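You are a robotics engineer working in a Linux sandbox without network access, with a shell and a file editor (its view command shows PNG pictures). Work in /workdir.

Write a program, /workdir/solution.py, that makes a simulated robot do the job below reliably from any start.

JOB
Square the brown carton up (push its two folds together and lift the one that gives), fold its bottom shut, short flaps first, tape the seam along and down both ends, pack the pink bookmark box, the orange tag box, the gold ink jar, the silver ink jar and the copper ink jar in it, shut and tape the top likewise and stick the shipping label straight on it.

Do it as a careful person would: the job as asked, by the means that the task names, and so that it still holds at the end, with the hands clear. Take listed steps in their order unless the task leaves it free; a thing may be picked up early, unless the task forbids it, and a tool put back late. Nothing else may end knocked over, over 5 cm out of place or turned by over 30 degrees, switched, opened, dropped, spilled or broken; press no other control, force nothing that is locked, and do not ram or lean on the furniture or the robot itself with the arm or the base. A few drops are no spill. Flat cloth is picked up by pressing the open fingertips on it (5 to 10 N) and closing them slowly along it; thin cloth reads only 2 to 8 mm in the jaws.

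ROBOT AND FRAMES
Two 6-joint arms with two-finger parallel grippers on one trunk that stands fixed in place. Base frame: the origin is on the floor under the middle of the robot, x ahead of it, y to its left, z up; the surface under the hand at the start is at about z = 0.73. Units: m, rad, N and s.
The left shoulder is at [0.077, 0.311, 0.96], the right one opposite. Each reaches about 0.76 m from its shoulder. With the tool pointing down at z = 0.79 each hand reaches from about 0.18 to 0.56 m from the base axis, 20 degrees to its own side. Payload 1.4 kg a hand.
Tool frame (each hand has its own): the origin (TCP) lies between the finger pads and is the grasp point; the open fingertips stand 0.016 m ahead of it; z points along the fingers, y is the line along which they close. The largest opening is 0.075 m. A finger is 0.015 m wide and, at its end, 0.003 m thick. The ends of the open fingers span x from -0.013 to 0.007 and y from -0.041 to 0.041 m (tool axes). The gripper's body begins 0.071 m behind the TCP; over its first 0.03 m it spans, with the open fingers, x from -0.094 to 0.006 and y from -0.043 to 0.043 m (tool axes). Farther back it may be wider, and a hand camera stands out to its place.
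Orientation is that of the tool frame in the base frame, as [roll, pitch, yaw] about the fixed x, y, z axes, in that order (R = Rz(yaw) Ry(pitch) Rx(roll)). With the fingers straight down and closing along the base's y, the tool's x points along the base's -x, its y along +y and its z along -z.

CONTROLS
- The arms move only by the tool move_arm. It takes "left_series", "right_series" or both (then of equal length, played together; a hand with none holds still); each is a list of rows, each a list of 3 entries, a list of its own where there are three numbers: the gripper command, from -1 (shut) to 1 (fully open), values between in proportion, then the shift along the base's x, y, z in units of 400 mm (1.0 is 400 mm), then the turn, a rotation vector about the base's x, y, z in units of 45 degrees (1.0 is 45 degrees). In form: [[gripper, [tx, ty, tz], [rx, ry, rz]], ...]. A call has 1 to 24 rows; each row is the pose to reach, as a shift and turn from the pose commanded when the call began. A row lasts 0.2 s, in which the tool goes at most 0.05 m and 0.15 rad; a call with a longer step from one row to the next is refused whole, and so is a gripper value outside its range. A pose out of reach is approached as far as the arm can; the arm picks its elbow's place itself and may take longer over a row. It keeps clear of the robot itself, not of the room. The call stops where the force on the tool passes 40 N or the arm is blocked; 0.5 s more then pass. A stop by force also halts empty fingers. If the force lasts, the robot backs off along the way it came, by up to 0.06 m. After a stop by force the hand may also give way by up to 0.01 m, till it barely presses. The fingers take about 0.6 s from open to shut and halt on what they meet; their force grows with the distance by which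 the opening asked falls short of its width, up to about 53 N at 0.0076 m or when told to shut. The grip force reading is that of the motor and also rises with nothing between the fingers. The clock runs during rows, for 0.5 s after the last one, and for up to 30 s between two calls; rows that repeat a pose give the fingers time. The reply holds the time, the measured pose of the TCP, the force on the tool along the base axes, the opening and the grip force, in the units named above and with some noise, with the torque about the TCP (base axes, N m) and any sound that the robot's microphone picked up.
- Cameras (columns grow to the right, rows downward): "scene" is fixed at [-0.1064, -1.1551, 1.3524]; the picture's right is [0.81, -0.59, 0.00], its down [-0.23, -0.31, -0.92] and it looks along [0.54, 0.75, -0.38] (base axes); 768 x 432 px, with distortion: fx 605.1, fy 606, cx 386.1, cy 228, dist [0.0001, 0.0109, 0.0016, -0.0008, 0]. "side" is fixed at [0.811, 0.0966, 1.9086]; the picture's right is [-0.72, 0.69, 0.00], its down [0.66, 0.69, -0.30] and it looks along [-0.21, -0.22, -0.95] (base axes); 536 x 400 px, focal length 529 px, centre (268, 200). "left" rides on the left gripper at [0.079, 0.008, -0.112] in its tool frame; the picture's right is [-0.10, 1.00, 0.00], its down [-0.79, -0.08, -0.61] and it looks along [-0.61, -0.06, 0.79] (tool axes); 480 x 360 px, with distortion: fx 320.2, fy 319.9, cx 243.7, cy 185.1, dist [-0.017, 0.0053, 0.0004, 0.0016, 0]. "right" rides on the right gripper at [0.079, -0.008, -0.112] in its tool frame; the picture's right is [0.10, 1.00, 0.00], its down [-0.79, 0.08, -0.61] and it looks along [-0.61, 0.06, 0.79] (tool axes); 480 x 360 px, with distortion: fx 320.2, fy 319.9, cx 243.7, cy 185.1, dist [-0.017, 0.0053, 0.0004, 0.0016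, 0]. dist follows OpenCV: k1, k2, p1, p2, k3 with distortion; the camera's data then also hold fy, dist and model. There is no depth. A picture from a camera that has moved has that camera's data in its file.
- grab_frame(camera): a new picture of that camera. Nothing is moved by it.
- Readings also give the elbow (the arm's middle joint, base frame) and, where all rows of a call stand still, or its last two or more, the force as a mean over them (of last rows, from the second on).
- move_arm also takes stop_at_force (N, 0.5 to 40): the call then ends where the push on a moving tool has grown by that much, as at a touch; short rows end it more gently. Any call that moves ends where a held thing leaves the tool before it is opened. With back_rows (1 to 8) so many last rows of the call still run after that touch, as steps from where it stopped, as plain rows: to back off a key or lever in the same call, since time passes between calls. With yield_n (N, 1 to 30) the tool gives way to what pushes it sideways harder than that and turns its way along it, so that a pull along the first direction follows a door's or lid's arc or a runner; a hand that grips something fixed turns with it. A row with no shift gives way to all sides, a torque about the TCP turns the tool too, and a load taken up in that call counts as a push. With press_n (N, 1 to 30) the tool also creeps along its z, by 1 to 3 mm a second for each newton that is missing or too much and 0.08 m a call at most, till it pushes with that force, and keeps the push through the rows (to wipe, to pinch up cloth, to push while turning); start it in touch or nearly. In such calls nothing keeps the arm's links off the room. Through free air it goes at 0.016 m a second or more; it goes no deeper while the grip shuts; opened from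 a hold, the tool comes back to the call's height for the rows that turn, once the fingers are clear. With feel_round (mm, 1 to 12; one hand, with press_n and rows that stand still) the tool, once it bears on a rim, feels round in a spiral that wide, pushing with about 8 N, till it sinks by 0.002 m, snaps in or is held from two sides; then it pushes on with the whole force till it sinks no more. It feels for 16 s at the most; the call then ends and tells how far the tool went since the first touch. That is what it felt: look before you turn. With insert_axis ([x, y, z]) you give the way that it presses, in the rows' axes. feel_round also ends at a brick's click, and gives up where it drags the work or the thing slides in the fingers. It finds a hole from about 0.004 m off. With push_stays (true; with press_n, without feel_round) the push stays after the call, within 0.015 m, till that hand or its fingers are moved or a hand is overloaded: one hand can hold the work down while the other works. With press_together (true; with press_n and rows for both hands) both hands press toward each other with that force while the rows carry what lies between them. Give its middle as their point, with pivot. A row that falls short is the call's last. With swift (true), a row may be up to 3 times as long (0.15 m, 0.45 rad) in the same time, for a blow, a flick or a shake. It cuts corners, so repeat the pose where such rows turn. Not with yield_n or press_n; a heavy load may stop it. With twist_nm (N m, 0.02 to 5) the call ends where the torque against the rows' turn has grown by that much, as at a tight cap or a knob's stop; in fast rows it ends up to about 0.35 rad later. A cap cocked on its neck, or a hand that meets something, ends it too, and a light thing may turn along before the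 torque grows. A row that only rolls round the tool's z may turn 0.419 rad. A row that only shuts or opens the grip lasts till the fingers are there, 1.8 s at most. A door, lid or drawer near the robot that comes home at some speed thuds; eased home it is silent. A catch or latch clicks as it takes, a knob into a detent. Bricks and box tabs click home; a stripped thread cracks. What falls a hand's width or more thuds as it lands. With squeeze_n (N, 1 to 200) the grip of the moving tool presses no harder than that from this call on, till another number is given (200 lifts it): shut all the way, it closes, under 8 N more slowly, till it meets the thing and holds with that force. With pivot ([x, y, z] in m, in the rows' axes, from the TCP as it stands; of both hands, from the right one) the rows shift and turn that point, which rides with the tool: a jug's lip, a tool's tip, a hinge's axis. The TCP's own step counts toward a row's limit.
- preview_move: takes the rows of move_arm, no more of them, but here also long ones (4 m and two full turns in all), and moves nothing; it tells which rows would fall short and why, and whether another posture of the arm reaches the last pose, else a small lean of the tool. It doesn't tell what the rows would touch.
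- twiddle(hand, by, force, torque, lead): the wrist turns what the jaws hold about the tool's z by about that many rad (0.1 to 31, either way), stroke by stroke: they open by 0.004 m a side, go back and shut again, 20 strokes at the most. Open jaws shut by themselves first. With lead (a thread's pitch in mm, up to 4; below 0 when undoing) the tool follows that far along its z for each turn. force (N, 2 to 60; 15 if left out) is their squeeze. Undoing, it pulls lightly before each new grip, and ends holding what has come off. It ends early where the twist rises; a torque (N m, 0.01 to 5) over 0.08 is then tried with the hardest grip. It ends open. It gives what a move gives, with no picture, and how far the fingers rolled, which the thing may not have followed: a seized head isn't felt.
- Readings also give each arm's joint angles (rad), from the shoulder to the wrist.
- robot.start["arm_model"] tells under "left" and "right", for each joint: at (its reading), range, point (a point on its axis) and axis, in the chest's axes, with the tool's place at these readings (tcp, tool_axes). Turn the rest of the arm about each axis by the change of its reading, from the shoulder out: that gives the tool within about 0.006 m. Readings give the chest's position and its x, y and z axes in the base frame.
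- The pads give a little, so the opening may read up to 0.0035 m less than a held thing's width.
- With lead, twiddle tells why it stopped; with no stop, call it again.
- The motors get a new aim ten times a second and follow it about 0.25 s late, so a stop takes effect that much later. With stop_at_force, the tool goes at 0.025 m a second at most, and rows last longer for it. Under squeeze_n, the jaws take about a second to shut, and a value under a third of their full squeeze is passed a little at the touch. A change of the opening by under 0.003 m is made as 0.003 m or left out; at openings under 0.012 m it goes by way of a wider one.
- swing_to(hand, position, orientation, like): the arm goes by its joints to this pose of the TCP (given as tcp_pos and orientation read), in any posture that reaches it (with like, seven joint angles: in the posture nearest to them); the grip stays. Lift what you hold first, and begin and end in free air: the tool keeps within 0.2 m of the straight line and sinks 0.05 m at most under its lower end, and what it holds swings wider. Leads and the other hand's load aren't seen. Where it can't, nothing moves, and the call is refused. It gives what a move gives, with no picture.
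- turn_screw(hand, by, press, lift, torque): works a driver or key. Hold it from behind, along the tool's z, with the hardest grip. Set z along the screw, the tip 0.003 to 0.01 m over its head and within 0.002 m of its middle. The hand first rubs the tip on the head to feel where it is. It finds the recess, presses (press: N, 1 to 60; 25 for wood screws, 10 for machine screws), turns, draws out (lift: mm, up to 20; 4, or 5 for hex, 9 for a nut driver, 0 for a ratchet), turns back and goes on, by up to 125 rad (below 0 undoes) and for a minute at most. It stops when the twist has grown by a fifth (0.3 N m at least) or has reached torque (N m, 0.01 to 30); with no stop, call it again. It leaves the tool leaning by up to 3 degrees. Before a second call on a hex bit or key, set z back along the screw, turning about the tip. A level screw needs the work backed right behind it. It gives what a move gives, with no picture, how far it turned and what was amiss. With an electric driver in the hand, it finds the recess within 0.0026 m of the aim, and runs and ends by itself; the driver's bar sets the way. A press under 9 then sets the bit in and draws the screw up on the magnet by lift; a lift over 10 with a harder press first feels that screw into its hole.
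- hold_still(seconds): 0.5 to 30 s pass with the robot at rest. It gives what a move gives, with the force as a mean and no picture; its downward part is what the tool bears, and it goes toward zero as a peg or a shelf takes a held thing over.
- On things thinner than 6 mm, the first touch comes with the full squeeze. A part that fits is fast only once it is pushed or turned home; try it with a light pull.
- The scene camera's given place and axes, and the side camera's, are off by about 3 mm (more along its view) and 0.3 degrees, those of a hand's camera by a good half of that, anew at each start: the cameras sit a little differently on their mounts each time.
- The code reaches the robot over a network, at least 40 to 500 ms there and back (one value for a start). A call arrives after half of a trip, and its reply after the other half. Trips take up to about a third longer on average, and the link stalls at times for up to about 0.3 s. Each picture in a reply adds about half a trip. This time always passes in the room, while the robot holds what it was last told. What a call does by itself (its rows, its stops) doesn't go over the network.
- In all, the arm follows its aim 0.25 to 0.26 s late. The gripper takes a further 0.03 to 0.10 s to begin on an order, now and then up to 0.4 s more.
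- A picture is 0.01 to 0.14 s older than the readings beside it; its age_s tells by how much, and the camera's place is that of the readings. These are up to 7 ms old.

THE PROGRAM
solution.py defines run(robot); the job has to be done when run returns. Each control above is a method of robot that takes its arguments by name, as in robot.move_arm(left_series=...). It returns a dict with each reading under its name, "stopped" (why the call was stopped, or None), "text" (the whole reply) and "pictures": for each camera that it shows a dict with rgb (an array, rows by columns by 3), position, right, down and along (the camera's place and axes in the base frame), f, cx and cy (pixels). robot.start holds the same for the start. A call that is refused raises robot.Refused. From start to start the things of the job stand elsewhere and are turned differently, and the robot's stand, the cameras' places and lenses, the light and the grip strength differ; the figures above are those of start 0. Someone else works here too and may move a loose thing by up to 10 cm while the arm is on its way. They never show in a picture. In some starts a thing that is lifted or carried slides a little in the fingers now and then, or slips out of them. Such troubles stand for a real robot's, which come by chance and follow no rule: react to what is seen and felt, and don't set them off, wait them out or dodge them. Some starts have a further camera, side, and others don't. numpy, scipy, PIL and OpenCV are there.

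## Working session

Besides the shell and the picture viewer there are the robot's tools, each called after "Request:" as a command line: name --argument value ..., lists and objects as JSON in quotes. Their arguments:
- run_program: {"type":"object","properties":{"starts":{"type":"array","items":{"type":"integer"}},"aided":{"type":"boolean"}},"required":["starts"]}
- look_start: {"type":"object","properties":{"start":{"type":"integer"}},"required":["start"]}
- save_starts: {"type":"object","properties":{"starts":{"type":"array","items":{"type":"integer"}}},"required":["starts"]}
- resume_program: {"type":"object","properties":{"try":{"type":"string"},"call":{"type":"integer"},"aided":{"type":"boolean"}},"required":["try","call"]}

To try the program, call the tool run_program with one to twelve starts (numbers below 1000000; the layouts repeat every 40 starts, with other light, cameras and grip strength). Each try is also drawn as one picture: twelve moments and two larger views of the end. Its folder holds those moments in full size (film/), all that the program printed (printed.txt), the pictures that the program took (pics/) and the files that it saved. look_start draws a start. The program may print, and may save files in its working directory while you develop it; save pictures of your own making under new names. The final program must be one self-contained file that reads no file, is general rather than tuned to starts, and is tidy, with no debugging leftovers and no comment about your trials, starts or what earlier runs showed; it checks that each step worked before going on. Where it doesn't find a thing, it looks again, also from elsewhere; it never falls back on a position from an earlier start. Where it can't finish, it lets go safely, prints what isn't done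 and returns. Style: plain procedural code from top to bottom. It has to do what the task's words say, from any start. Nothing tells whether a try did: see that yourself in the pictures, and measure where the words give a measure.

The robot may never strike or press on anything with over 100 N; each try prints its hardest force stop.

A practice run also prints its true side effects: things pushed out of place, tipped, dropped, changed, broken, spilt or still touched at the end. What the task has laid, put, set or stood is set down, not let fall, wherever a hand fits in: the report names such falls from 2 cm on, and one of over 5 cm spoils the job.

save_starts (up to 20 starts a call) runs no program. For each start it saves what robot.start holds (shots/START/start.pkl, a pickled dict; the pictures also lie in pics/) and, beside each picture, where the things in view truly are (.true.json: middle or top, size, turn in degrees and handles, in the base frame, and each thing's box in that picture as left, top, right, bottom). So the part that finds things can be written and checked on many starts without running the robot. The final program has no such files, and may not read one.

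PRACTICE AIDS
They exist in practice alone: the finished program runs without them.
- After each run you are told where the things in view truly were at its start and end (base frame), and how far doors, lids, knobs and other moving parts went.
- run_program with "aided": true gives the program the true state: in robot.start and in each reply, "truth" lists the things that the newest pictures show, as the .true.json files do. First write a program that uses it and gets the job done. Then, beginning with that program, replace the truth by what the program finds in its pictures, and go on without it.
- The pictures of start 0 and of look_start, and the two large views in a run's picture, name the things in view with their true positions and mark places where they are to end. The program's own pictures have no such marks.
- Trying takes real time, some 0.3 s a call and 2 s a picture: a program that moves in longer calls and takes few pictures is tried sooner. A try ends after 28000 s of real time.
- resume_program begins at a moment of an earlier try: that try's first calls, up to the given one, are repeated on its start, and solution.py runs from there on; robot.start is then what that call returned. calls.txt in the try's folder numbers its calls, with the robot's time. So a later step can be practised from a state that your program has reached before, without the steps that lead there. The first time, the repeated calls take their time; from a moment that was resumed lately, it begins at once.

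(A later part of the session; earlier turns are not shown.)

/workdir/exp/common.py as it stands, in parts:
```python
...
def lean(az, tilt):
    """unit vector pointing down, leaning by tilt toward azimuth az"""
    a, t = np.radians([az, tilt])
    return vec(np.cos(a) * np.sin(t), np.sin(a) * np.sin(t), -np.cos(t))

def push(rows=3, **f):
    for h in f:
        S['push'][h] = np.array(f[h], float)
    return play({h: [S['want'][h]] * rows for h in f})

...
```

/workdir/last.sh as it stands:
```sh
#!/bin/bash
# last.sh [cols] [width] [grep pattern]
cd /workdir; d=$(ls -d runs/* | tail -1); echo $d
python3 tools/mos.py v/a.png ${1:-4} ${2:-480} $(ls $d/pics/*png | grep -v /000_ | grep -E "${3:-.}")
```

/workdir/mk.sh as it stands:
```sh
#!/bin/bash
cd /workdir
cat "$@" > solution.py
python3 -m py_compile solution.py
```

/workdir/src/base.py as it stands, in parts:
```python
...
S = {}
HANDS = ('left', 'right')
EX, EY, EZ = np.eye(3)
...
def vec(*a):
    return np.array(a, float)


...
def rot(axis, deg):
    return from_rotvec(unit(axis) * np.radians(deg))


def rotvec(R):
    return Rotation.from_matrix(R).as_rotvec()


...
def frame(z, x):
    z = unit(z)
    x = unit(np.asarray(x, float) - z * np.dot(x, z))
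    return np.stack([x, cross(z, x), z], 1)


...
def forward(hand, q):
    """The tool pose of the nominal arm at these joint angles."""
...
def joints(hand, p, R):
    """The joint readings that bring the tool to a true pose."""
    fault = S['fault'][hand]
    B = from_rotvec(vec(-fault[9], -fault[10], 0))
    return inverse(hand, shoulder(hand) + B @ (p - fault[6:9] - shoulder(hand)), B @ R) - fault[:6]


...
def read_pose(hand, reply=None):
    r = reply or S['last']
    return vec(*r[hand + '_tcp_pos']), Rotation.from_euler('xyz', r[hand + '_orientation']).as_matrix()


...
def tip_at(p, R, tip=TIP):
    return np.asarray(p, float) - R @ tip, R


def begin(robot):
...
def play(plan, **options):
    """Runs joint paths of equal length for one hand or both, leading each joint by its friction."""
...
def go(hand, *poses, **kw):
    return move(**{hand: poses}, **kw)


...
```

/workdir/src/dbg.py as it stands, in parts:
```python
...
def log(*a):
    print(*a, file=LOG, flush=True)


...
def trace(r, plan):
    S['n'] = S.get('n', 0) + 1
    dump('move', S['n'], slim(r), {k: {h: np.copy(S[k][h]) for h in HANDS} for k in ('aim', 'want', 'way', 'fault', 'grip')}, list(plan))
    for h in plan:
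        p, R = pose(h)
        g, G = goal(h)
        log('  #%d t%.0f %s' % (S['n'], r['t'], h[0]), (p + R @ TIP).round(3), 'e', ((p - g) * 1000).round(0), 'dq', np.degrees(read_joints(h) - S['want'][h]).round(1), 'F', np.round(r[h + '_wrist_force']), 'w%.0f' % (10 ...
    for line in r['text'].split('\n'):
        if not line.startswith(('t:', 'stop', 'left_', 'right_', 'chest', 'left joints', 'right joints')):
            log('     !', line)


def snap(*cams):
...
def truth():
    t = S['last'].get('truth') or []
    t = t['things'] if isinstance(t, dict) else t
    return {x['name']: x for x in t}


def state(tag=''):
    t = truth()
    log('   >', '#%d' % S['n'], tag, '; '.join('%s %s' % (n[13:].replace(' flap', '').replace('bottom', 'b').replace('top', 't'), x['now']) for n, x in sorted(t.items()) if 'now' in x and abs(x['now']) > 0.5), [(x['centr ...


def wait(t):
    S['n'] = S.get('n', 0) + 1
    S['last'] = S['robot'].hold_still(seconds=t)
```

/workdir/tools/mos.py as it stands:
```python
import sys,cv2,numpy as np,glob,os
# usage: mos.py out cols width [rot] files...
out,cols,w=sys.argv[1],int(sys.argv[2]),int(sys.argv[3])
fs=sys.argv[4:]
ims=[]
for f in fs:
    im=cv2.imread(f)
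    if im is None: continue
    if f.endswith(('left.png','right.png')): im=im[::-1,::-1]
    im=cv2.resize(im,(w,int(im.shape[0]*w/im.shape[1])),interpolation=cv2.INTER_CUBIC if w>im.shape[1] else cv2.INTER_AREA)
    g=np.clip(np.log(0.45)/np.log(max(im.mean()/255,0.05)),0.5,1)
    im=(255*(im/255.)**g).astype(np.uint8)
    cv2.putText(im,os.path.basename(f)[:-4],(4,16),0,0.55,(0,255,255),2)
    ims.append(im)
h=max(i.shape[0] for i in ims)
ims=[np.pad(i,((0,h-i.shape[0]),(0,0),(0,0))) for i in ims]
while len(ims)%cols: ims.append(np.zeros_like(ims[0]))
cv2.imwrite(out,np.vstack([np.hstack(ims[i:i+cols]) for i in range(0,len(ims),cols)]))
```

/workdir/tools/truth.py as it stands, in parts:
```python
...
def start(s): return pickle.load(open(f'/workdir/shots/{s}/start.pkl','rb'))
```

Request:
run_program --starts '[37]' --aided true

```text
start 37: the program ran to its end; ended at 51 s after 46 calls; force stops 0; side effects: carton is still touched; carton right is still touched; picture: runs/014_start37/film.png
truly, at the start (base frame, m): brown carton middle [0.46, -0.155, 0.732], turned -90.0 degrees; pink bookmark box middle [0.385, 0.105, 0.746], turned -90.0 degrees; brown carton inside top [0.415, -0.155, 0.808], turned -90.0 degrees; orange tag box middle [0.47, 0.105, 0.75], turned -90.0 degrees; gold ink jar middle [0.548, 0.169, 0.754], turned -90.0 degrees; silver ink jar middle [0.548, 0.105, 0.754], turned -90.0 degrees; copper ink jar middle [0.548, 0.041, 0.754], turned -90.0 degrees; shipping label middle [0.677, 0.04, 0.805], turned -90.0 degrees; brown carton left bottom flap middle [0.375, -0.12, 0.738], turned to 0.0 degrees (shut 90.0, open 0.0); brown carton front bottom flap middle [0.371, -0.155, 0.732], turned to 0.0 degrees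 (shut 90.0, open 0.0); brown carton left wall middle [0.46, -0.12, 0.738], turned to 2.0 degrees (shut 90.0, open 0.0); brown carton back bottom flap middle [0.371, -0.305, 0.741], turned to 0.0 degrees (shut 90.0, open 0.0); brown carton right bottom flap middle [0.375, -0.34, 0.734], turned to -0.0 degrees (shut 90.0, open 0.0); brown carton back wall middle [0.46, -0.305, 0.741], turned to 178.0 degrees (shut 90.0, open 0.0); brown carton left top flap middle [0.545, -0.12, 0.738], turned to 0.0 degrees (shut 90.0, open 0.0); brown carton right wall middle [0.46, -0.34, 0.734], turned to 2.0 degrees (shut 90.0, open 0.0)
truly, at the end (base frame, m): brown carton middle [0.459, -0.158, 0.738], turned -90.0 degrees; pink bookmark box middle [0.385, 0.105, 0.746], turned -90.0 degrees; brown carton inside top [0.414, -0.153, 0.815], turned -90.0 degrees; orange tag box middle [0.47, 0.105, 0.75], turned -90.0 degrees; gold ink jar middle [0.548, 0.169, 0.754], turned -90.0 degrees; silver ink jar middle [0.548, 0.105, 0.754], turned -90.0 degrees; copper ink jar middle [0.548, 0.041, 0.754], turned -90.0 degrees; shipping label middle [0.677, 0.04, 0.805], turned -90.0 degrees; brown carton right wall middle [0.458, -0.343, 0.751], turned to 2.0 degrees (shut 90.0, open 0.0); brown carton left wall middle [0.459, -0.122, 0.743], turned to 2.0 degrees (shut 90.0, open 0.0); brown carton right bottom flap middle [0.373, -0.342, 0.751], turned to -0.0 degrees (shut 90.0, open 0.0); brown carton left bottom flap middle [0.374, -0.122, 0.743], turned to 0.0 degrees (shut 90.0, open 0.0); brown carton back wall middle [0.458, -0.307, 0.756], turned to 178.0 degrees (shut 90.0, open 0.0); brown carton left top flap middle [0.544, -0.123, 0.743], turned to 0.0 degrees (shut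 90.0, open 0.0); brown carton back bottom flap middle [0.37, -0.307, 0.756], turned to 0.0 degrees (shut 90.0, open 0.0); brown carton front bottom flap middle [0.37, -0.158, 0.738], turned to 0.0 degrees (shut 90.0, open 0.0)
truly, parts that move: brown carton left bottom flap turns from 90 (shut) to 0 (open) degrees: 0 at the start, 0 to 0 on the way, 0 at the end; brown carton front bottom flap turns from 90 (shut) to 0 (open) degrees: 0 at the start, 0 to 0 on the way, 0 at the end; brown carton left wall turns from 90 (shut) to 0 (open) degrees: 2 at the start, 2 to 2 on the way, 2 at the end; brown carton back bottom flap turns from 90 (shut) to 0 (open) degrees: 0 at the start, 0 to 0 on the way, 0 at the end; brown carton right bottom flap turns from 90 (shut) to 0 (open) degrees: -0 at the start, -0 to -0 on the way, -0 at the end; brown carton back wall turns from 90 (shut) to 0 (open) degrees: 178 at the start, 178 to 178 on the way, 178 at the end; brown carton left top flap turns from 90 (shut) to 0 (open) degrees: 0 at the start, 0 to 0 on the way, 0 at the end; brown carton right wall turns from 90 (shut) to 0 (open) degrees: 2 at the start, 2 to 2 on the way, 2 at the end
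```

```bash
cd /workdir && cat $(ls -d runs/* | tail -1)/log.txt | awk 'NR<22 || />/ || /stop/'; ./last.sh 3 500
```

```text
  #1 t4 l [ 0.439 -0.021  0.854] e [-1. -2.  4.] dq [-0.3 -0.4 -0.4  0.6  0.4  0.2] F [-6.  2.  0.] w0 
  #2 t8 r [ 0.436 -0.452  0.821] e [-4. -1.  1.] dq [-0.2 -0.5  0.5  0.3 -0.6 -0.2] F [-0. -1.  0.] w0 
  #3 t10 l [ 0.438 -0.034  0.747] e [-2. -0.  2.] dq [-0.1 -0.6  0.7 -0.2 -0.2 -0.3] F [1. 1. 2.] w0 
  #3 t10 r [ 0.437 -0.433  0.744] e [-3. -3. -1.] dq [-0.3 -0.2  0.4 -0.1 -0.6 -0. ] F [ 0. -1.  2.] w0 
  #4 t11 l [ 0.438 -0.033  0.745] e [-2.  1.  0.] dq [-0.1 -0.6  1.  -0.6  0.4 -0.1] F [-4.  2.  1.] w0 
  #4 t11 r [ 0.439 -0.429  0.745] e [-1.  1.  0.] dq [-0.1 -0.2  0.4 -0.1  0.3  0.2] F [-4.  2.  1.] w0 
  #5 t12 l [ 0.441 -0.035  0.745] e [ 1. -1. -0.] dq [-0.1  0.3 -0.7  0.4  0.2  0.3] F [-3.  2.  1.] w0 
  #5 t12 r [ 0.442 -0.432  0.747] e [ 2. -1.  2.] dq [ 0.  -0.1 -0.5  0.3 -0.2 -0.1] F [-4.  2.  1.] w0 
  #6 t13 l [ 0.44  -0.036  0.747] e [ 0. -2.  1.] dq [-0.1  0.2 -0.6  0.4 -0.4  0.1] F [ 2. -2. -0.] w0 
  #6 t13 r [ 0.441 -0.43   0.745] e [1. 0. 0.] dq [ 0.1 -0.  -0.1  0.   0.  -0.1] F [ 0. -1.  2.] w0 
  #7 t15 l [ 0.439 -0.037  0.731] e [-1. -2.  2.] dq [-0.1 -0.3  0.3 -0.6 -0.6 -0.1] F [-1.  3.  4.] w0 
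  #7 t15 r [ 0.441 -0.429  0.731] e [1. 1. 0.] dq [ 0.2 -0.2  0.3 -0.5 -0.  -0.1] F [0. 0. 1.] w0 
  #8 t16 l [ 0.44  -0.046  0.732] e [ 0. -2.  3.] dq [ 0.   0.2 -0.7  0.6 -0.8  0. ] F [-4.  2.  2.] w0 
  #8 t16 r [ 0.443 -0.426  0.732] e [ 2. -5. -0.] dq [-0.6  0.1 -0.2 -0.8 -0.  -0. ] F [ 2. -5.  2.] w0 
   > #8 touch back wall 178.0; left wall 2.0; right wall 2.0 [([0.46, -0.157, 0.732], -90.0, 0)]
  #9 t17 l [ 0.44  -0.049  0.733] e [ 0. -5.  3.] dq [-0.3  0.1 -0.7  0.1 -0.7 -0.5] F [-1.  6.  2.] w0 
  #9 t17 r [ 0.442 -0.42   0.732] e [ 2.  1. -0.] dq [ 0.1  0.   0.1 -0.5  0.3  0.4] F [  2. -10.   2.] w0 
  #10 t19 r [ 0.441 -0.419  0.745] e [ 1.  1. -5.] dq [ 0.1  1.1 -0.6  0.   0.3  0.6] F [ 0. -7. -3.] w0 
   > #10 lift back wall 178.0; left wall 2.0; right wall 2.0 [([0.459, -0.158, 0.736], -90.0, 2)]
  #11 t20 l [ 0.44  -0.049  0.733] e [ 0. -5.  3.] dq [-0.3  0.1 -0.8  0.1 -0.7 -0.7] F [-1.  7.  4.] w0 
  #11 t20 r [ 0.441 -0.42   0.747] e [ 1.  1. -3.] dq [ 0.1  0.8 -0.6  0.2  0.3  0.6] F [ 0. -7. -2.] w0 
   > #12 6 0 back wall 178.0; left wall 2.0; right wall 2.0 [([0.459, -0.158, 0.736], -90.0, 2)]
   > #13 6 3 back wall 178.0; left wall 2.0; right wall 2.0 [([0.458, -0.158, 0.737], -90.0, 3)]
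   > #14 6 6 back wall 178.0; left wall 2.0; right wall 2.0 [([0.458, -0.158, 0.737], -90.0, 3)]
   > #15 6 3 back wall 178.0; left wall 2.0; right wall 2.0 [([0.458, -0.158, 0.735], -91.0, 2)]
   > #16 6 0 back wall 178.0; left wall 2.0; right wall 2.0 [([0.458, -0.158, 0.736], -91.0, 2)]
   > #17 6 -3 back wall 178.0; left wall 2.0; right wall 2.0 [([0.458, -0.158, 0.735], -91.0, 2)]
   > #18 6 -6 back wall 178.0; left wall 2.0; right wall 2.0 [([0.458, -0.158, 0.735], -90.0, 2)]
   > #19 6 -9 back wall 178.0; left wall 2.0; right wall 2.0 [([0.458, -0.158, 0.735], -90.0, 2)]
   > #20 6 -6 back wall 178.0; left wall 2.0; right wall 2.0 [([0.459, -0.158, 0.737], -90.0, 3)]
   > #21 6 -3 back wall 178.0; left wall 2.0; right wall 2.0 [([0.459, -0.158, 0.737], -90.0, 3)]
   > #23 10 0 back wall 178.0; left wall 2.0; right wall 2.0 [([0.459, -0.158, 0.737], -90.0, 3)]
   > #24 10 3 back wall 178.0; left wall 2.0; right wall 2.0 [([0.459, -0.158, 0.737], -90.0, 3)]
   > #25 10 6 back wall 178.0; left wall 2.0; right wall 2.0 [([0.459, -0.158, 0.737], -90.0, 3)]
   > #26 10 3 back wall 178.0; left wall 2.0; right wall 2.0 [([0.458, -0.158, 0.735], -91.0, 2)]
   > #27 10 0 back wall 178.0; left wall 2.0; right wall 2.0 [([0.458, -0.158, 0.736], -90.0, 2)]
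   > #28 10 -3 back wall 178.0; left wall 2.0; right wall 2.0 [([0.459, -0.158, 0.736], -90.0, 2)]
   > #29 10 -6 back wall 178.0; left wall 2.0; right wall 2.0 [([0.459, -0.158, 0.736], -90.0, 2)]
   > #30 10 -9 back wall 178.0; left wall 2.0; right wall 2.0 [([0.458, -0.158, 0.736], -90.0, 2)]
   > #31 10 -6 back wall 178.0; left wall 2.0; right wall 2.0 [([0.46, -0.158, 0.738], -90.0, 3)]
   > #32 10 -3 back wall 178.0; left wall 2.0; right wall 2.0 [([0.459, -0.158, 0.738], -90.0, 3)]
   > #34 14 0 back wall 178.0; left wall 2.0; right wall 2.0 [([0.459, -0.158, 0.738], -90.0, 3)]
   > #35 14 3 back wall 178.0; left wall 2.0; right wall 2.0 [([0.459, -0.158, 0.738], -90.0, 3)]
   > #36 14 6 back wall 178.0; left wall 2.0; right wall 2.0 [([0.458, -0.158, 0.737], -90.0, 3)]
   > #37 14 3 back wall 178.0; left wall 2.0; right wall 2.0 [([0.457, -0.158, 0.736], -91.0, 2)]
   > #38 14 0 back wall 178.0; left wall 2.0; right wall 2.0 [([0.458, -0.158, 0.736], -91.0, 2)]
   > #39 14 -3 back wall 178.0; left wall 2.0; right wall 2.0 [([0.458, -0.158, 0.736], -91.0, 2)]
   > #40 14 -6 back wall 178.0; left wall 2.0; right wall 2.0 [([0.458, -0.158, 0.737], -90.0, 2)]
   > #41 14 -9 back wall 178.0; left wall 2.0; right wall 2.0 [([0.458, -0.158, 0.736], -90.0, 2)]
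   > #42 14 -6 back wall 178.0; left wall 2.0; right wall 2.0 [([0.459, -0.158, 0.738], -90.0, 3)]
   > #43 14 -3 back wall 178.0; left wall 2.0; right wall 2.0 [([0.459, -0.158, 0.738], -90.0, 3)]
runs/014_start37
```

```bash
cd /workdir && python3 - <<'E'
s=open('src/dbg.py').read()
s=s.replace("for k in ('aim', 'want', 'way', 'fault', 'grip')}","for k in ('aim', 'want', 'way', 'trim', 'push', 'pushed', 'fault', 'grip')}")
s+='''def resume(robot, run, n):
    begin(robot)
    f = open('/workdir/runs/%s/rec.pkl' % run, 'rb')
    while True:
        try:
            r = pickle.load(f)
        except EOFError:
            break
        if r[0] == 'move' and r[1] <= n:
            S.update(r[3])
            S['last'] = r[2]
    S['n'] = n
    log('resumed', run, n, robot.start.get('t'), S['last']['t'])


'''
open('src/dbg.py','w').write(s)
E
cat > exp/s3.py <<'E'
def run(robot):
    resume(robot, '014_start37', 11)
    for k in range(5):
        r = S['last'] = robot.move_arm(left_series=[[-1, [0, 0, 0], [0, 0, 0]]] * 5, right_series=[[-1, [0, 0, 0], [0, 0, 0]]] * 5, press_n=[12, 18, 24, 30, 30][k], press_together=True)
        trace(r, HANDS); state()
        if truth()['brown carton right wall']['now'] > 3: break
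    snap('scene', 'left', 'right')
E
./mk.sh src/base.py src/dbg.py exp/common.py exp/s3.py
```

```text
(no output)
```

Request:
resume_program --try "014_start37" --call 11 --aided true

```text
start 37: the program ran to its end; ended at 26 s after 7 calls; force stops 0; side effects: carton is still touched; carton back is still touched; picture: runs/015_start37/film.png
truly, at the start (base frame, m): brown carton middle [0.46, -0.155, 0.732], turned -90.0 degrees; pink bookmark box middle [0.385, 0.105, 0.746], turned -90.0 degrees; brown carton inside top [0.415, -0.155, 0.808], turned -90.0 degrees; orange tag box middle [0.47, 0.105, 0.75], turned -90.0 degrees; gold ink jar middle [0.548, 0.169, 0.754], turned -90.0 degrees; silver ink jar middle [0.548, 0.105, 0.754], turned -90.0 degrees; copper ink jar middle [0.548, 0.041, 0.754], turned -90.0 degrees; shipping label middle [0.677, 0.04, 0.805], turned -90.0 degrees; brown carton left bottom flap middle [0.375, -0.12, 0.738], turned to 0.0 degrees (shut 90.0, open 0.0); brown carton front bottom flap middle [0.371, -0.155, 0.732], turned to 0.0 degrees (shut 90.0, open 0.0); brown carton left wall middle [0.46, -0.12, 0.738], turned to 2.0 degrees (shut 90.0, open 0.0); brown carton back bottom flap middle [0.371, -0.305, 0.741], turned to 0.0 degrees (shut 90.0, open 0.0); brown carton right bottom flap middle [0.375, -0.34, 0.734], turned to -0.0 degrees (shut 90.0, open 0.0); brown carton back wall middle [0.46, -0.305, 0.741], turned to 178.0 degrees (shut 90.0, open 0.0); brown carton left top flap middle [0.545, -0.12, 0.738], turned to 0.0 degrees (shut 90.0, open 0.0); brown carton right wall middle [0.46, -0.34, 0.734], turned to 2.0 degrees (shut 90.0, open 0.0)
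truly, at the end (base frame, m): brown carton middle [0.469, -0.157, 0.732], turned -85.0 degrees; pink bookmark box middle [0.385, 0.105, 0.746], turned -90.0 degrees; brown carton inside top [0.424, -0.161, 0.808], turned -85.0 degrees; orange tag box middle [0.47, 0.105, 0.75], turned -90.0 degrees; gold ink jar middle [0.548, 0.169, 0.754], turned -90.0 degrees; silver ink jar middle [0.548, 0.105, 0.754], turned -90.0 degrees; copper ink jar middle [0.548, 0.041, 0.754], turned -90.0 degrees; shipping label middle [0.677, 0.04, 0.805], turned -90.0 degrees; brown carton left wall middle [0.466, -0.121, 0.75], turned to 11.3 degrees (shut 90.0, open 0.0); brown carton right wall middle [0.484, -0.341, 0.747], turned to 11.3 degrees (shut 90.0, open 0.0); brown carton right bottom flap middle [0.4, -0.348, 0.746], turned to -0.0 degrees (shut 90.0, open 0.0); brown carton left bottom flap middle [0.381, -0.128, 0.75], turned to 0.0 degrees (shut 90.0, open 0.0); brown carton back wall middle [0.481, -0.304, 0.765], turned to 168.7 degrees (shut 90.0, open 0.0); brown carton left top flap middle [0.55, -0.114, 0.75], turned to 0.0 degrees (shut 90.0, open 0.0); brown carton back bottom flap middle [0.393, -0.311, 0.765], turned to 0.0 degrees (shut 90.0, open 0.0); brown carton front bottom flap middle [0.38, -0.165, 0.732], turned to 0.0 degrees (shut 90.0, open 0.0)
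truly, parts that move: brown carton left bottom flap turns from 90 (shut) to 0 (open) degrees: 0 at the start, 0 to 0 on the way, 0 at the end; brown carton front bottom flap turns from 90 (shut) to 0 (open) degrees: 0 at the start, 0 to 0 on the way, 0 at the end; brown carton left wall turns from 90 (shut) to 0 (open) degrees: 2 at the start, 2 to 11.3 on the way, 11.3 at the end; brown carton back bottom flap turns from 90 (shut) to 0 (open) degrees: 0 at the start, 0 to 0 on the way, 0 at the end; brown carton right bottom flap turns from 90 (shut) to 0 (open) degrees: -0 at the start, -0 to -0 on the way, -0 at the end; brown carton back wall turns from 90 (shut) to 0 (open) degrees: 178 at the start, 168.7 to 178 on the way, 168.7 at the end; brown carton left top flap turns from 90 (shut) to 0 (open) degrees: 0 at the start, 0 to 0 on the way, 0 at the end; brown carton right wall turns from 90 (shut) to 0 (open) degrees: 2 at the start, 2 to 11.3 on the way, 11.3 at the end
```

```bash
cd /workdir && cat $(ls -d runs/* | tail -1)/log.txt; ./last.sh 3 500
```

```text
resumed 014_start37 11 19.9 19.9
  #12 t22 l [ 0.44  -0.05   0.733] e [-0. -6.  4.] dq [-0.4  0.6 -1.8  1.4 -0.5 -1.2] F [-5. 11.  4.] w0 
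  #12 t22 r [ 0.447 -0.418  0.751] e [7. 3. 1.] dq [ 0.6 -0.1 -0.3 -0.5  0.2  2.1] F [  3. -11.  -2.] w0 
   > #12  back wall 178.0; left wall 2.0; right wall 2.0 [([0.461, -0.158, 0.738], -89.0, 3)]
  #13 t23 l [ 0.44  -0.052  0.732] e [ 0. -8.  4.] dq [-1.   2.1 -5.9  6.3  1.  -1.8] F [-5. 16.  6.] w0 
  #13 t23 r [ 0.453 -0.417  0.752] e [13.  4.  2.] dq [ 2.1 -1.1  1.  -2.7 -2.3  4.2] F [  3. -14.  -1.] w0 
   > #13  back wall 178.0; left wall 2.0; right wall 2.0 [([0.463, -0.157, 0.738], -88.0, 3)]
  #14 t25 l [ 0.439 -0.053  0.732] e [  0. -11.   4.] dq [ -1.8   4.1 -11.4  12.5   3.4  -3. ] F [-5. 20.  8.] w0 
  #14 t25 r [ 0.462 -0.417  0.752] e [21.  6.  2.] dq [ 3.9 -2.3  2.8 -6.  -5.2  7.3] F [  3. -15.   0.] w0 
   > #14  back wall 178.0; left wall 2.0; right wall 2.0 [([0.466, -0.157, 0.738], -87.0, 3)]
  #15 t26 l [ 0.44  -0.055  0.732] e [  1. -14.   4.] dq [ -2.8   7.7 -19.9  20.9   6.2  -4.2] F [-7. 24. 11.] w0 
  #15 t26 r [ 0.471 -0.414  0.756] e [30. 10.  6.] dq [ 6.2 -4.   4.9 -9.1 -8.8 11.2] F [  2. -20.   2.] w0 
   > #15  back wall 168.7; left wall 11.3; right wall 11.3 [([0.469, -0.157, 0.732], -85.0, 0)]
runs/015_start37
```

```bash
cd /workdir && cat > exp/s3.py <<'E'
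def run(robot):
    resume(robot, '014_start37', 11)
    RR = frame(lean(90, 0), [0, 1, 0]); face = vec(.007, 0, .016); X = .44
    for F in range(10, 36, 2):
        ok = push(left=[0, -F, -1], right=[0, F, 0], rows=1)
        state('F %d ' % F + str([(round(np.linalg.norm(forward(h, S['aim'][h])[0] - read_pose(h)[0]), 3), round(np.linalg.norm(rotvec(forward(h, S['aim'][h])[1] @ read_pose(h)[1].T)), 2)) for h in HANDS]).replace('np.float64', ''))
        if not ok: return
        if truth()['brown carton right wall']['now'] > 3: break
    push(left=[0, -3, -1], right=[0, 3, 0], rows=4); state('eased')
    B = vec(X, -.269, .7335)
    for th in (20, 30, 45, 60, 75, 90, 105, 120):
        a = np.radians(th)
        C = B + 0.150 * vec(0, -np.cos(a), np.sin(a))
        S['push']['right'] = vec(0, 1, 0)
        R = rot(EX, min(30, th - 10)) @ RR
        go('right', tip_at(C + min(.03, .004 + th * .0004) * R[:, 2], R, face), step=0.015)
        state(str(th))
        if th in (30, 60, 120): snap('scene')
    go('right', tip_at([X, -.33, .86], R, face))
    state('off'); snap('scene')
    wait(5); state('later')
E
./mk.sh src/base.py src/dbg.py exp/common.py exp/s3.py
```

```text
(no output)
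```

Request:
resume_program --try "014_start37" --call 11 --aided true

```text
start 37: the program ran to its end; ended at 29 s after 12 calls; force stops 0; side effects: carton is still touched; carton right is still touched; picture: runs/016_start37/film.png
truly, at the start (base frame, m): brown carton middle [0.46, -0.155, 0.732], turned -90.0 degrees; pink bookmark box middle [0.385, 0.105, 0.746], turned -90.0 degrees; brown carton inside top [0.415, -0.155, 0.808], turned -90.0 degrees; orange tag box middle [0.47, 0.105, 0.75], turned -90.0 degrees; gold ink jar middle [0.548, 0.169, 0.754], turned -90.0 degrees; silver ink jar middle [0.548, 0.105, 0.754], turned -90.0 degrees; copper ink jar middle [0.548, 0.041, 0.754], turned -90.0 degrees; shipping label middle [0.677, 0.04, 0.805], turned -90.0 degrees; brown carton left bottom flap middle [0.375, -0.12, 0.738], turned to 0.0 degrees (shut 90.0, open 0.0); brown carton front bottom flap middle [0.371, -0.155, 0.732], turned to 0.0 degrees (shut 90.0, open 0.0); brown carton left wall middle [0.46, -0.12, 0.738], turned to 2.0 degrees (shut 90.0, open 0.0); brown carton back bottom flap middle [0.371, -0.305, 0.741], turned to 0.0 degrees (shut 90.0, open 0.0); brown carton right bottom flap middle [0.375, -0.34, 0.734], turned to -0.0 degrees (shut 90.0, open 0.0); brown carton back wall middle [0.46, -0.305, 0.741], turned to 178.0 degrees (shut 90.0, open 0.0); brown carton left top flap middle [0.545, -0.12, 0.738], turned to 0.0 degrees (shut 90.0, open 0.0); brown carton right wall middle [0.46, -0.34, 0.734], turned to 2.0 degrees (shut 90.0, open 0.0)
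truly, at the end (base frame, m): brown carton middle [0.46, -0.158, 0.738], turned -90.0 degrees; pink bookmark box middle [0.385, 0.105, 0.746], turned -90.0 degrees; brown carton inside top [0.415, -0.154, 0.815], turned -90.0 degrees; orange tag box middle [0.47, 0.105, 0.75], turned -90.0 degrees; gold ink jar middle [0.548, 0.169, 0.754], turned -90.0 degrees; silver ink jar middle [0.548, 0.105, 0.754], turned -90.0 degrees; copper ink jar middle [0.548, 0.041, 0.754], turned -90.0 degrees; shipping label middle [0.677, 0.04, 0.805], turned -90.0 degrees; brown carton right wall middle [0.461, -0.343, 0.751], turned to 2.0 degrees (shut 90.0, open 0.0); brown carton left wall middle [0.46, -0.123, 0.742], turned to 2.0 degrees (shut 90.0, open 0.0); brown carton right bottom flap middle [0.376, -0.343, 0.751], turned to -0.0 degrees (shut 90.0, open 0.0); brown carton left bottom flap middle [0.375, -0.123, 0.742], turned to 0.0 degrees (shut 90.0, open 0.0); brown carton back wall middle [0.46, -0.307, 0.756], turned to 178.0 degrees (shut 90.0, open 0.0); brown carton left top flap middle [0.545, -0.122, 0.742], turned to 0.0 degrees (shut 90.0, open 0.0); brown carton back bottom flap middle [0.372, -0.308, 0.756], turned to 0.0 degrees (shut 90.0, open 0.0); brown carton front bottom flap middle [0.371, -0.158, 0.738], turned to 0.0 degrees (shut 90.0, open 0.0)
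truly, parts that move: brown carton left bottom flap turns from 90 (shut) to 0 (open) degrees: 0 at the start, 0 to 0 on the way, 0 at the end; brown carton front bottom flap turns from 90 (shut) to 0 (open) degrees: 0 at the start, 0 to 0 on the way, 0 at the end; brown carton left wall turns from 90 (shut) to 0 (open) degrees: 2 at the start, 2 to 2 on the way, 2 at the end; brown carton back bottom flap turns from 90 (shut) to 0 (open) degrees: 0 at the start, 0 to 0 on the way, 0 at the end; brown carton right bottom flap turns from 90 (shut) to 0 (open) degrees: -0 at the start, -0 to -0 on the way, -0 at the end; brown carton back wall turns from 90 (shut) to 0 (open) degrees: 178 at the start, 178 to 178 on the way, 178 at the end; brown carton left top flap turns from 90 (shut) to 0 (open) degrees: 0 at the start, 0 to 0 on the way, 0 at the end; brown carton right wall turns from 90 (shut) to 0 (open) degrees: 2 at the start, 2 to 2 on the way, 2 at the end
```

```bash
cd /workdir && cat $(ls -d runs/* | tail -1)/log.txt; ./last.sh 4 450
```

```text
resumed 014_start37 11 19.9 19.9
  #12 t21 l [ 0.441 -0.051  0.734] e [ 1. -7.  4.] dq [-0.4  0.2 -1.   0.2 -0.7 -0.7] F [2. 9. 3.] w0 
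  #12 t21 r [ 0.441 -0.418  0.749] e [ 1.  3. -1.] dq [ 0.2  0.6 -0.7  0.9  0.4  0.7] F [ 1. -9. -2.] w0 
   > #12 F 10 [((0.044), (0.15)), ((0.058), (0.21))] back wall 178.0; left wall 2.0; right wall 2.0 [([0.459, -0.158, 0.737], -90.0, 3)]
  #13 t22 l [ 0.441 -0.052  0.734] e [ 1. -7.  5.] dq [-0.4  0.1 -0.9 -0.  -0.7 -0.8] F [ 1. 11.  3.] w0 
  #13 t22 r [ 0.441 -0.417  0.75 ] e [1. 3. 0.] dq [ 0.3  0.4 -0.7  1.   0.5  0.7] F [  0. -12.  -2.] w0 
   > #13 F 12 [((0.055), (0.18)), ((0.068), (0.25))] back wall 178.0; left wall 2.0; right wall 2.0 [([0.459, -0.158, 0.737], -90.0, 3)]
  #14 t22 l [ 0.44  -0.052  0.734] e [ 0. -8.  5.] dq [-0.5  0.  -0.8 -0.2 -0.8 -0.8] F [ 1. 13.  3.] w0 
  #14 t22 r [ 0.44  -0.417  0.75 ] e [0. 4. 0.] dq [ 0.3  0.4 -0.5  0.9  0.6  0.7] F [  1. -13.  -2.] w0 
   > #14 F 14 [((0.065), (0.22)), ((0.079), (0.29))] back wall 178.0; left wall 2.0; right wall 2.0 [([0.459, -0.158, 0.737], -90.0, 3)]
  #15 t23 l [ 0.441 -0.053  0.734] e [ 1. -8.  5.] dq [-0.5  0.  -0.9 -0.3 -0.8 -0.8] F [-0. 16.  2.] w0 
  #15 t23 r [ 0.441 -0.416  0.75 ] e [1. 5. 0.] dq [ 0.4  0.4 -0.5  0.9  0.7  0.8] F [  2. -16.   1.] w0 
   > #15 F 16 [((0.076), (0.25)), ((0.089), (0.33))] back wall 178.0; left wall 2.0; right wall 2.0 [([0.459, -0.158, 0.737], -90.0, 3)]
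  #16 t24 l [ 0.44  -0.053  0.734] e [ 0. -9.  5.] dq [-0.6  0.  -0.8 -0.4 -0.9 -0.8] F [-1. 17.  3.] w0 
  #16 t24 r [ 0.441 -0.415  0.75 ] e [ 1.  6. -0.] dq [ 0.4  0.5 -0.7  1.1  0.8  1. ] F [  0. -17.  -2.] w0 
   > #16 F 18 [((0.086), (0.29)), ((0.099), (0.37))] back wall 178.0; left wall 2.0; right wall 2.0 [([0.459, -0.158, 0.737], -90.0, 3)]
  #17 t24 l [ 0.441 -0.054  0.735] e [  1. -10.   6.] dq [-0.6  0.  -0.9 -0.4 -0.9 -0.9] F [-2. 20.  3.] w0 
  #17 t24 r [ 0.441 -0.414  0.75 ] e [1. 6. 0.] dq [ 0.5  0.4 -0.6  1.2  0.9  1. ] F [  2. -18.  -0.] w0 
   > #17 F 20 [((0.096), (0.32)), ((0.109), (0.41))] back wall 178.0; left wall 2.0; right wall 2.0 [([0.459, -0.158, 0.737], -90.0, 3)]
  #18 t25 l [ 0.441 -0.055  0.735] e [  1. -10.   6.] dq [-0.7 -0.1 -0.8 -0.7 -0.9 -1.1] F [-2. 21.  3.] w0 
  #18 t25 r [ 0.441 -0.413  0.75 ] e [1. 7. 0.] dq [ 0.6  0.4 -0.7  1.3  1.   1. ] F [  0. -20.  -1.] w0 
   > #18 F 22 [((0.106), (0.36)), ((0.119), (0.45))] back wall 178.0; left wall 2.0; right wall 2.0 [([0.459, -0.158, 0.737], -90.0, 3)]
  #19 t26 l [ 0.441 -0.055  0.735] e [  1. -11.   6.] dq [-0.8 -0.1 -0.7 -0.8 -0.9 -1.1] F [-2. 24.  2.] w0 
  #19 t26 r [ 0.441 -0.413  0.751] e [1. 8. 1.] dq [ 0.7  0.4 -0.7  1.3  1.1  1.4] F [ -0. -23.  -1.] w0 
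   > #19 F 24 [((0.117), (0.39)), ((0.128), (0.49))] back wall 178.0; left wall 2.0; right wall 2.0 [([0.459, -0.158, 0.737], -90.0, 3)]
  #20 t27 l [ 0.441 -0.056  0.736] e [  1. -11.   6.] dq [-0.8 -0.  -0.9 -0.7 -0.8 -1.1] F [-2. 26.  3.] w0 
  #20 t27 r [ 0.441 -0.412  0.751] e [1. 9. 1.] dq [ 0.7  0.4 -0.6  1.4  1.2  1.4] F [  1. -25.  -1.] w0 
   > #20 F 26 [((0.127), (0.43)), ((0.138), (0.53))] back wall 178.0; left wall 2.0; right wall 2.0 [([0.459, -0.158, 0.738], -90.0, 3)]
  #21 t28 l [ 0.441 -0.057  0.736] e [  1. -12.   7.] dq [-0.9 -0.  -0.9 -0.7 -0.9 -1.1] F [-3. 27.  2.] w0 
  #21 t28 r [ 0.441 -0.411  0.751] e [2. 9. 1.] dq [ 0.7  0.4 -0.7  1.5  1.3  1.5] F [  1. -26.  -1.] w0 
   > #21 F 28 [((0.137), (0.47)), ((0.147), (0.57))] back wall 178.0; left wall 2.0; right wall 2.0 [([0.46, -0.158, 0.738], -90.0, 3)]
  #22 t28 l [ 0.441 -0.057  0.736] e [  1. -13.   7.] dq [-0.9  0.  -1.  -0.8 -1.  -1.2] F [-4. 30.  2.] w0 
  #22 t28 r [ 0.441 -0.41   0.751] e [ 1. 10.  1.] dq [ 0.8  0.4 -0.6  1.5  1.4  1.5] F [  1. -28.   0.] w0 
   > #22 F 30 [((0.147), (0.5)), ((0.156), (0.6))] back wall 178.0; left wall 2.0; right wall 2.0 [([0.46, -0.158, 0.738], -90.0, 3)]
  #23 t29 l [ 0.441 -0.05   0.734] e [ 1. -5.  5.] dq [-0.2  0.1 -0.9  0.2 -0.8 -0.5] F [0. 1. 0.] w0 stopped in row 1 (right hand): the arm was blocked; the commanded pose
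  #23 t29 r [ 0.441 -0.419  0.752] e [1. 1. 2.] dq [ 0.1  0.1 -0.7  1.1  0.3  1.3] F [ 0. -3. -0.] w0 stopped in row 1 (right hand): the arm was blocked; the commanded pose
   > #23 F 32 [((0.0), (0.0)), ((0.0), (0.0))] back wall 178.0; left wall 2.0; right wall 2.0 [([0.46, -0.158, 0.738], -90.0, 3)]
runs/016_start37ls: cannot access 'runs/016_start37/pics/*png': No such file or directory
Traceback (most recent call last):
  File "/workdir/tools/mos.py", line 15, in <module>
    h=max(i.shape[0] for i in ims)
ValueError: max() iterable argument is empty
```

```bash
cd /workdir && ls runs/014_start37/pics runs/015_start37/pics && python3 - <<'E'
import cv2,glob,numpy as np
ims=[]
for d in ('014','015'):
  for c in ('left','right'):
    f=sorted(glob.glob(f'runs/{d}_start37/pics/*_{c}.png'))[-1]
    im=cv2.imread(f)[::-1,::-1]; ims.append(cv2.resize(im[170:360,140:340],None,fx=2.2,fy=2.2,interpolation=cv2.INTER_CUBIC))
cv2.imwrite('v/a.png',np.hstack(ims))
E
```

```text
runs/014_start37/pics:
000_left.json
000_left.png
000_right.json
000_right.png
000_scene.json
000_scene.png
000_side.json
000_side.png
052_scene.json
052_scene.png
053_left.json
053_left.png
054_right.json
054_right.png

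runs/015_start37/pics:
021_scene.json
021_scene.png
022_left.json
022_left.png
023_right.json
023_right.png
```

View /workdir/v/a.png

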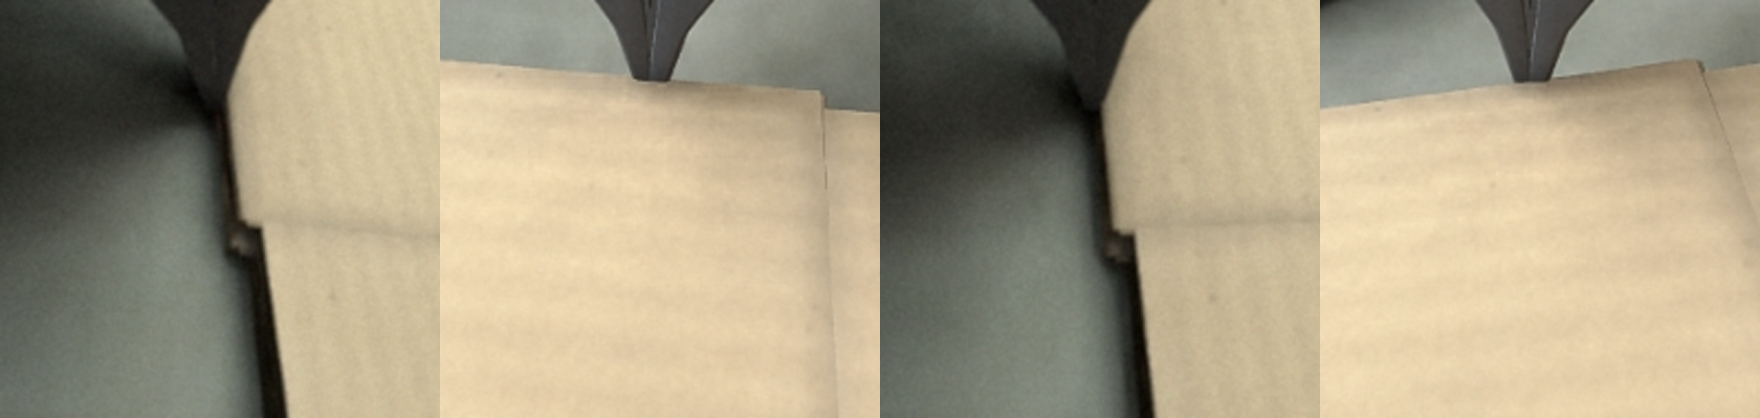

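```bash
cd /workdir && cat > exp/s3.py <<'E'
def run(robot):
    resume(robot, '014_start37', 11)
    RR = frame(lean(90, 0), [0, 1, 0]); face = vec(.007, 0, .016); X = .44
    way = 1; lams = [33, 26, 19, 13, 8, 3]; As = [8, 4, 0, -4, -8]
    for F in (10, 13, 16, 20, 24):
        for lam in lams:
            RL = frame(lean(-90, lam), [-1, 0, 0])
            for a in As:
                S['push'] = dict(left=vec(0, -F, -1), right=vec(0, F, 0))
                ok = play({'left': [joints('left', *tip_at([X, -.044, .729], RL))], 'right': [joints('right', *tip_at([X, -.415, .750], rot(EX, a) @ RR, face))]})
                state('F %d lam %d a %d' % (F, lam, a))
                if not ok or truth()['brown carton right wall']['now'] > 3:
                    snap('scene', 'left', 'right'); return
            As.reverse()
        lams.reverse()
E
./mk.sh src/base.py src/dbg.py exp/common.py exp/s3.py
```

```text
(no output)
```

Request:
resume_program --try "014_start37" --call 11 --aided true

```text
start 37: the program ran to its end; ended at 49 s after 39 calls; force stops 0; side effects: none; picture: runs/017_start37/film.png
truly, at the start (base frame, m): brown carton middle [0.46, -0.155, 0.732], turned -90.0 degrees; pink bookmark box middle [0.385, 0.105, 0.746], turned -90.0 degrees; brown carton inside top [0.415, -0.155, 0.808], turned -90.0 degrees; orange tag box middle [0.47, 0.105, 0.75], turned -90.0 degrees; gold ink jar middle [0.548, 0.169, 0.754], turned -90.0 degrees; silver ink jar middle [0.548, 0.105, 0.754], turned -90.0 degrees; copper ink jar middle [0.548, 0.041, 0.754], turned -90.0 degrees; shipping label middle [0.677, 0.04, 0.805], turned -90.0 degrees; brown carton left bottom flap middle [0.375, -0.12, 0.738], turned to 0.0 degrees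 (shut 90.0, open 0.0); brown carton front bottom flap middle [0.371, -0.155, 0.732], turned to 0.0 degrees (shut 90.0, open 0.0); brown carton left wall middle [0.46, -0.12, 0.738], turned to 2.0 degrees (shut 90.0, open 0.0); brown carton back bottom flap middle [0.371, -0.305, 0.741], turned to 0.0 degrees (shut 90.0, open 0.0); brown carton right bottom flap middle [0.375, -0.34, 0.734], turned to -0.0 degrees (shut 90.0, open 0.0); brown carton back wall middle [0.46, -0.305, 0.741], turned to 178.0 degrees (shut 90.0, open 0.0); brown carton left top flap middle [0.545, -0.12, 0.738], turned to 0.0 degrees (shut 90.0, open 0.0); brown carton right wall middle [0.46, -0.34, 0.734], turned to 2.0 degrees (shut 90.0, open 0.0)
truly, at the end (base frame, m): brown carton middle [0.464, -0.156, 0.732], turned -92.0 degrees; pink bookmark box middle [0.385, 0.105, 0.746], turned -90.0 degrees; brown carton inside top [0.42, -0.154, 0.809], turned -92.0 degrees; orange tag box middle [0.47, 0.105, 0.75], turned -90.0 degrees; gold ink jar middle [0.548, 0.169, 0.754], turned -90.0 degrees; silver ink jar middle [0.548, 0.105, 0.754], turned -90.0 degrees; copper ink jar middle [0.548, 0.041, 0.754], turned -90.0 degrees; shipping label middle [0.677, 0.04, 0.805], turned -90.0 degrees; brown carton left wall middle [0.465, -0.121, 0.738], turned to 2.0 degrees (shut 90.0, open 0.0); brown carton right wall middle [0.458, -0.341, 0.734], turned to 2.0 degrees (shut 90.0, open 0.0); brown carton left bottom flap middle [0.381, -0.118, 0.738], turned to 0.0 degrees (shut 90.0, open 0.0); brown carton right bottom flap middle [0.373, -0.338, 0.734], turned to -0.0 degrees (shut 90.0, open 0.0); brown carton back wall middle [0.459, -0.306, 0.741], turned to 178.0 degrees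 (shut 90.0, open 0.0); brown carton left top flap middle [0.55, -0.124, 0.738], turned to 0.0 degrees (shut 90.0, open 0.0); brown carton right top flap middle [0.542, -0.344, 0.734], turned to -0.0 degrees (shut 90.0, open 0.0); brown carton front bottom flap middle [0.375, -0.153, 0.732], turned to -0.0 degrees (shut 90.0, open 0.0)
truly, parts that move: brown carton left bottom flap turns from 90 (shut) to 0 (open) degrees: 0 at the start, 0 to 0 on the way, 0 at the end; brown carton front bottom flap turns from 90 (shut) to 0 (open) degrees: 0 at the start, 0 to 0 on the way, -0 at the end; brown carton left wall turns from 90 (shut) to 0 (open) degrees: 2 at the start, 2 to 2.1 on the way, 2 at the end; brown carton back bottom flap turns from 90 (shut) to 0 (open) degrees: 0 at the start, 0 to 0.1 on the way, 0.1 at the end; brown carton right bottom flap turns from 90 (shut) to 0 (open) degrees: -0 at the start, -0 to -0 on the way, -0 at the end; brown carton back wall turns from 90 (shut) to 0 (open) degrees: 178 at the start, 177.9 to 178 on the way, 178 at the end; brown carton left top flap turns from 90 (shut) to 0 (open) degrees: 0 at the start, 0 to 0 on the way, 0 at the end; brown carton right wall turns from 90 (shut) to 0 (open) degrees: 2 at the start, 2 to 2.1 on the way, 2 at the end
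```

```bash
cd /workdir && tail -n 9 $(ls -d runs/* | tail -1)/log.txt
```

```text
  #45 t46 l [ 0.448 -0.052  0.735] e [ 8. -7.  6.] dq [ 0.1  0.9 -3.3  0.4 -0.3 -0.3] F [-4. 15.  0.] w0 
  #45 t46 r [ 0.435 -0.413  0.746] e [-5.  7. -4.] dq [-0.2  0.6  0.5  0.6  2.   0.5] F [  3. -14.  -1.] w0 
   > #45 F 13 lam 3 a -4 back wall 177.9; left wall 2.1; right wall 2.1 [([0.46, -0.155, 0.736], -91.0, 2)]
  #46 t47 l [ 0.448 -0.051  0.735] e [ 8. -7.  6.] dq [ 0.1  0.9 -3.2  0.3 -0.3 -0.2] F [-3. 16.  1.] w0 
  #46 t47 r [ 0.435 -0.414  0.747] e [-5.  6. -4.] dq [-0.3  0.4  0.7  0.3  2.2  0.5] F [  2. -15.  -1.] w0 
   > #46 F 13 lam 3 a -8 back wall 177.9; left wall 2.1; right wall 2.1 [([0.46, -0.154, 0.736], -91.0, 2)]
  #47 t48 l [ 0.441 -0.039  0.724] e [ 2.  4. -5.] dq [ 0.1  2.2 -3.3  2.5  0.9  0.8] F [ 7. -4.  4.] w0 stopped in row 1 (left hand): the arm was blocked (hand on something o
  #47 t48 r [ 0.436 -0.419  0.747] e [-4.  1. -4.] dq [-0.6  0.4  0.6 -0.2  1.2  0.8] F [-0. -0.  1.] w0 stopped in row 1 (left hand): the arm was blocked (hand on something o
   > #47 F 13 lam 8 a -8 back wall 178.0; left wall 2.0; right wall 2.0 [([0.464, -0.156, 0.732], -92.0, 0)]
```

```bash
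cd /workdir && grep '>' runs/017_start37/log.txt | awk '{print $2,$4,$6,$8,$14,$17,$18,$19,$20,$21,$22}' | tail -16; grep ' l \[' runs/017_start37/log.txt | tail -12 | cut -c1-120;  ./last.sh 3 500
```

```text
#32 10 8 8 2.0; 2.0 [([0.462, -0.158, 0.738], -91.0, 3)]
#33 10 8 4 2.0; 2.0 [([0.46, -0.157, 0.735], -92.0, 2)]
#34 10 8 0 2.0; 2.0 [([0.461, -0.156, 0.736], -92.0, 2)]
#35 10 8 -4 2.0; 2.0 [([0.461, -0.156, 0.736], -92.0, 2)]
#36 10 8 -8 2.0; 2.0 [([0.461, -0.156, 0.736], -92.0, 2)]
#37 10 3 -8 2.0; 2.0 [([0.462, -0.156, 0.736], -92.0, 2)]
#38 10 3 -4 2.1; 2.1 [([0.463, -0.156, 0.738], -91.0, 3)]
#39 10 3 0 2.1; 2.1 [([0.461, -0.158, 0.737], -91.0, 3)]
#40 10 3 4 2.1; 2.1 [([0.462, -0.158, 0.737], -91.0, 3)]
#41 10 3 8 2.1; 2.1 [([0.461, -0.158, 0.737], -91.0, 3)]
#42 13 3 8 2.1; 2.1 [([0.461, -0.158, 0.737], -91.0, 3)]
#43 13 3 4 2.1; 2.1 [([0.459, -0.155, 0.735], -92.0, 2)]
#44 13 3 0 2.1; 2.1 [([0.46, -0.155, 0.736], -91.0, 2)]
#45 13 3 -4 2.1; 2.1 [([0.46, -0.155, 0.736], -91.0, 2)]
#46 13 3 -8 2.1; 2.1 [([0.46, -0.154, 0.736], -91.0, 2)]
#47 13 8 -8 2.0; 2.0 [([0.464, -0.156, 0.732], -92.0, 0)]
  #36 t39 l [ 0.446 -0.049  0.734] e [ 6. -4.  5.] dq [ 0.3 -0.7  0.3 -1.5 -0.6 -0.3] F [-4. 12.  2.] w0 
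  #37 t40 l [ 0.457 -0.058  0.744] e [ 16. -13.  15.] dq [ 0.5 -2.3  1.  -4.  -1.5  0.3] F [-3. 14.  3.] w0 
  #38 t41 l [ 0.448 -0.051  0.735] e [ 8. -6.  5.] dq [ 0.3 -0.8  0.4 -2.  -1.  -0.1] F [-5. 14.  0.] w0 
  #39 t42 l [ 0.447 -0.052  0.734] e [ 7. -7.  5.] dq [ 0.2 -0.9  0.6 -2.3 -0.9 -0.2] F [-4. 13.  2.] w0 
  #40 t42 l [ 0.447 -0.052  0.734] e [ 7. -7.  5.] dq [ 0.1 -0.8  0.3 -2.  -0.8 -0.2] F [-5. 14.  1.] w0 
  #41 t43 l [ 0.447 -0.052  0.734] e [ 7. -7.  5.] dq [ 0.1 -0.7  0.2 -2.  -0.8 -0.3] F [-3. 15.  2.] w0 
  #42 t44 l [ 0.449 -0.054  0.735] e [  9. -10.   6.] dq [ 0.1  0.5 -2.6 -0.6 -0.9 -0.3] F [-4. 16.  0.] w0 
  #43 t45 l [ 0.448 -0.052  0.735] e [ 8. -7.  6.] dq [ 0.   1.1 -3.6  0.5 -0.3 -0.3] F [-4. 16.  1.] w0 
  #44 t46 l [ 0.448 -0.052  0.735] e [ 8. -7.  6.] dq [ 0.1  1.1 -3.6  0.5 -0.3 -0.2] F [-3. 17.  1.] w0 
  #45 t46 l [ 0.448 -0.052  0.735] e [ 8. -7.  6.] dq [ 0.1  0.9 -3.3  0.4 -0.3 -0.3] F [-4. 15.  0.] w0 
  #46 t47 l [ 0.448 -0.051  0.735] e [ 8. -7.  6.] dq [ 0.1  0.9 -3.2  0.3 -0.3 -0.2] F [-3. 16.  1.] w0 
  #47 t48 l [ 0.441 -0.039  0.724] e [ 2.  4. -5.] dq [ 0.1  2.2 -3.3  2.5  0.9  0.8] F [ 7. -4.  4.] w0 stopped in row 
runs/017_start37
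```

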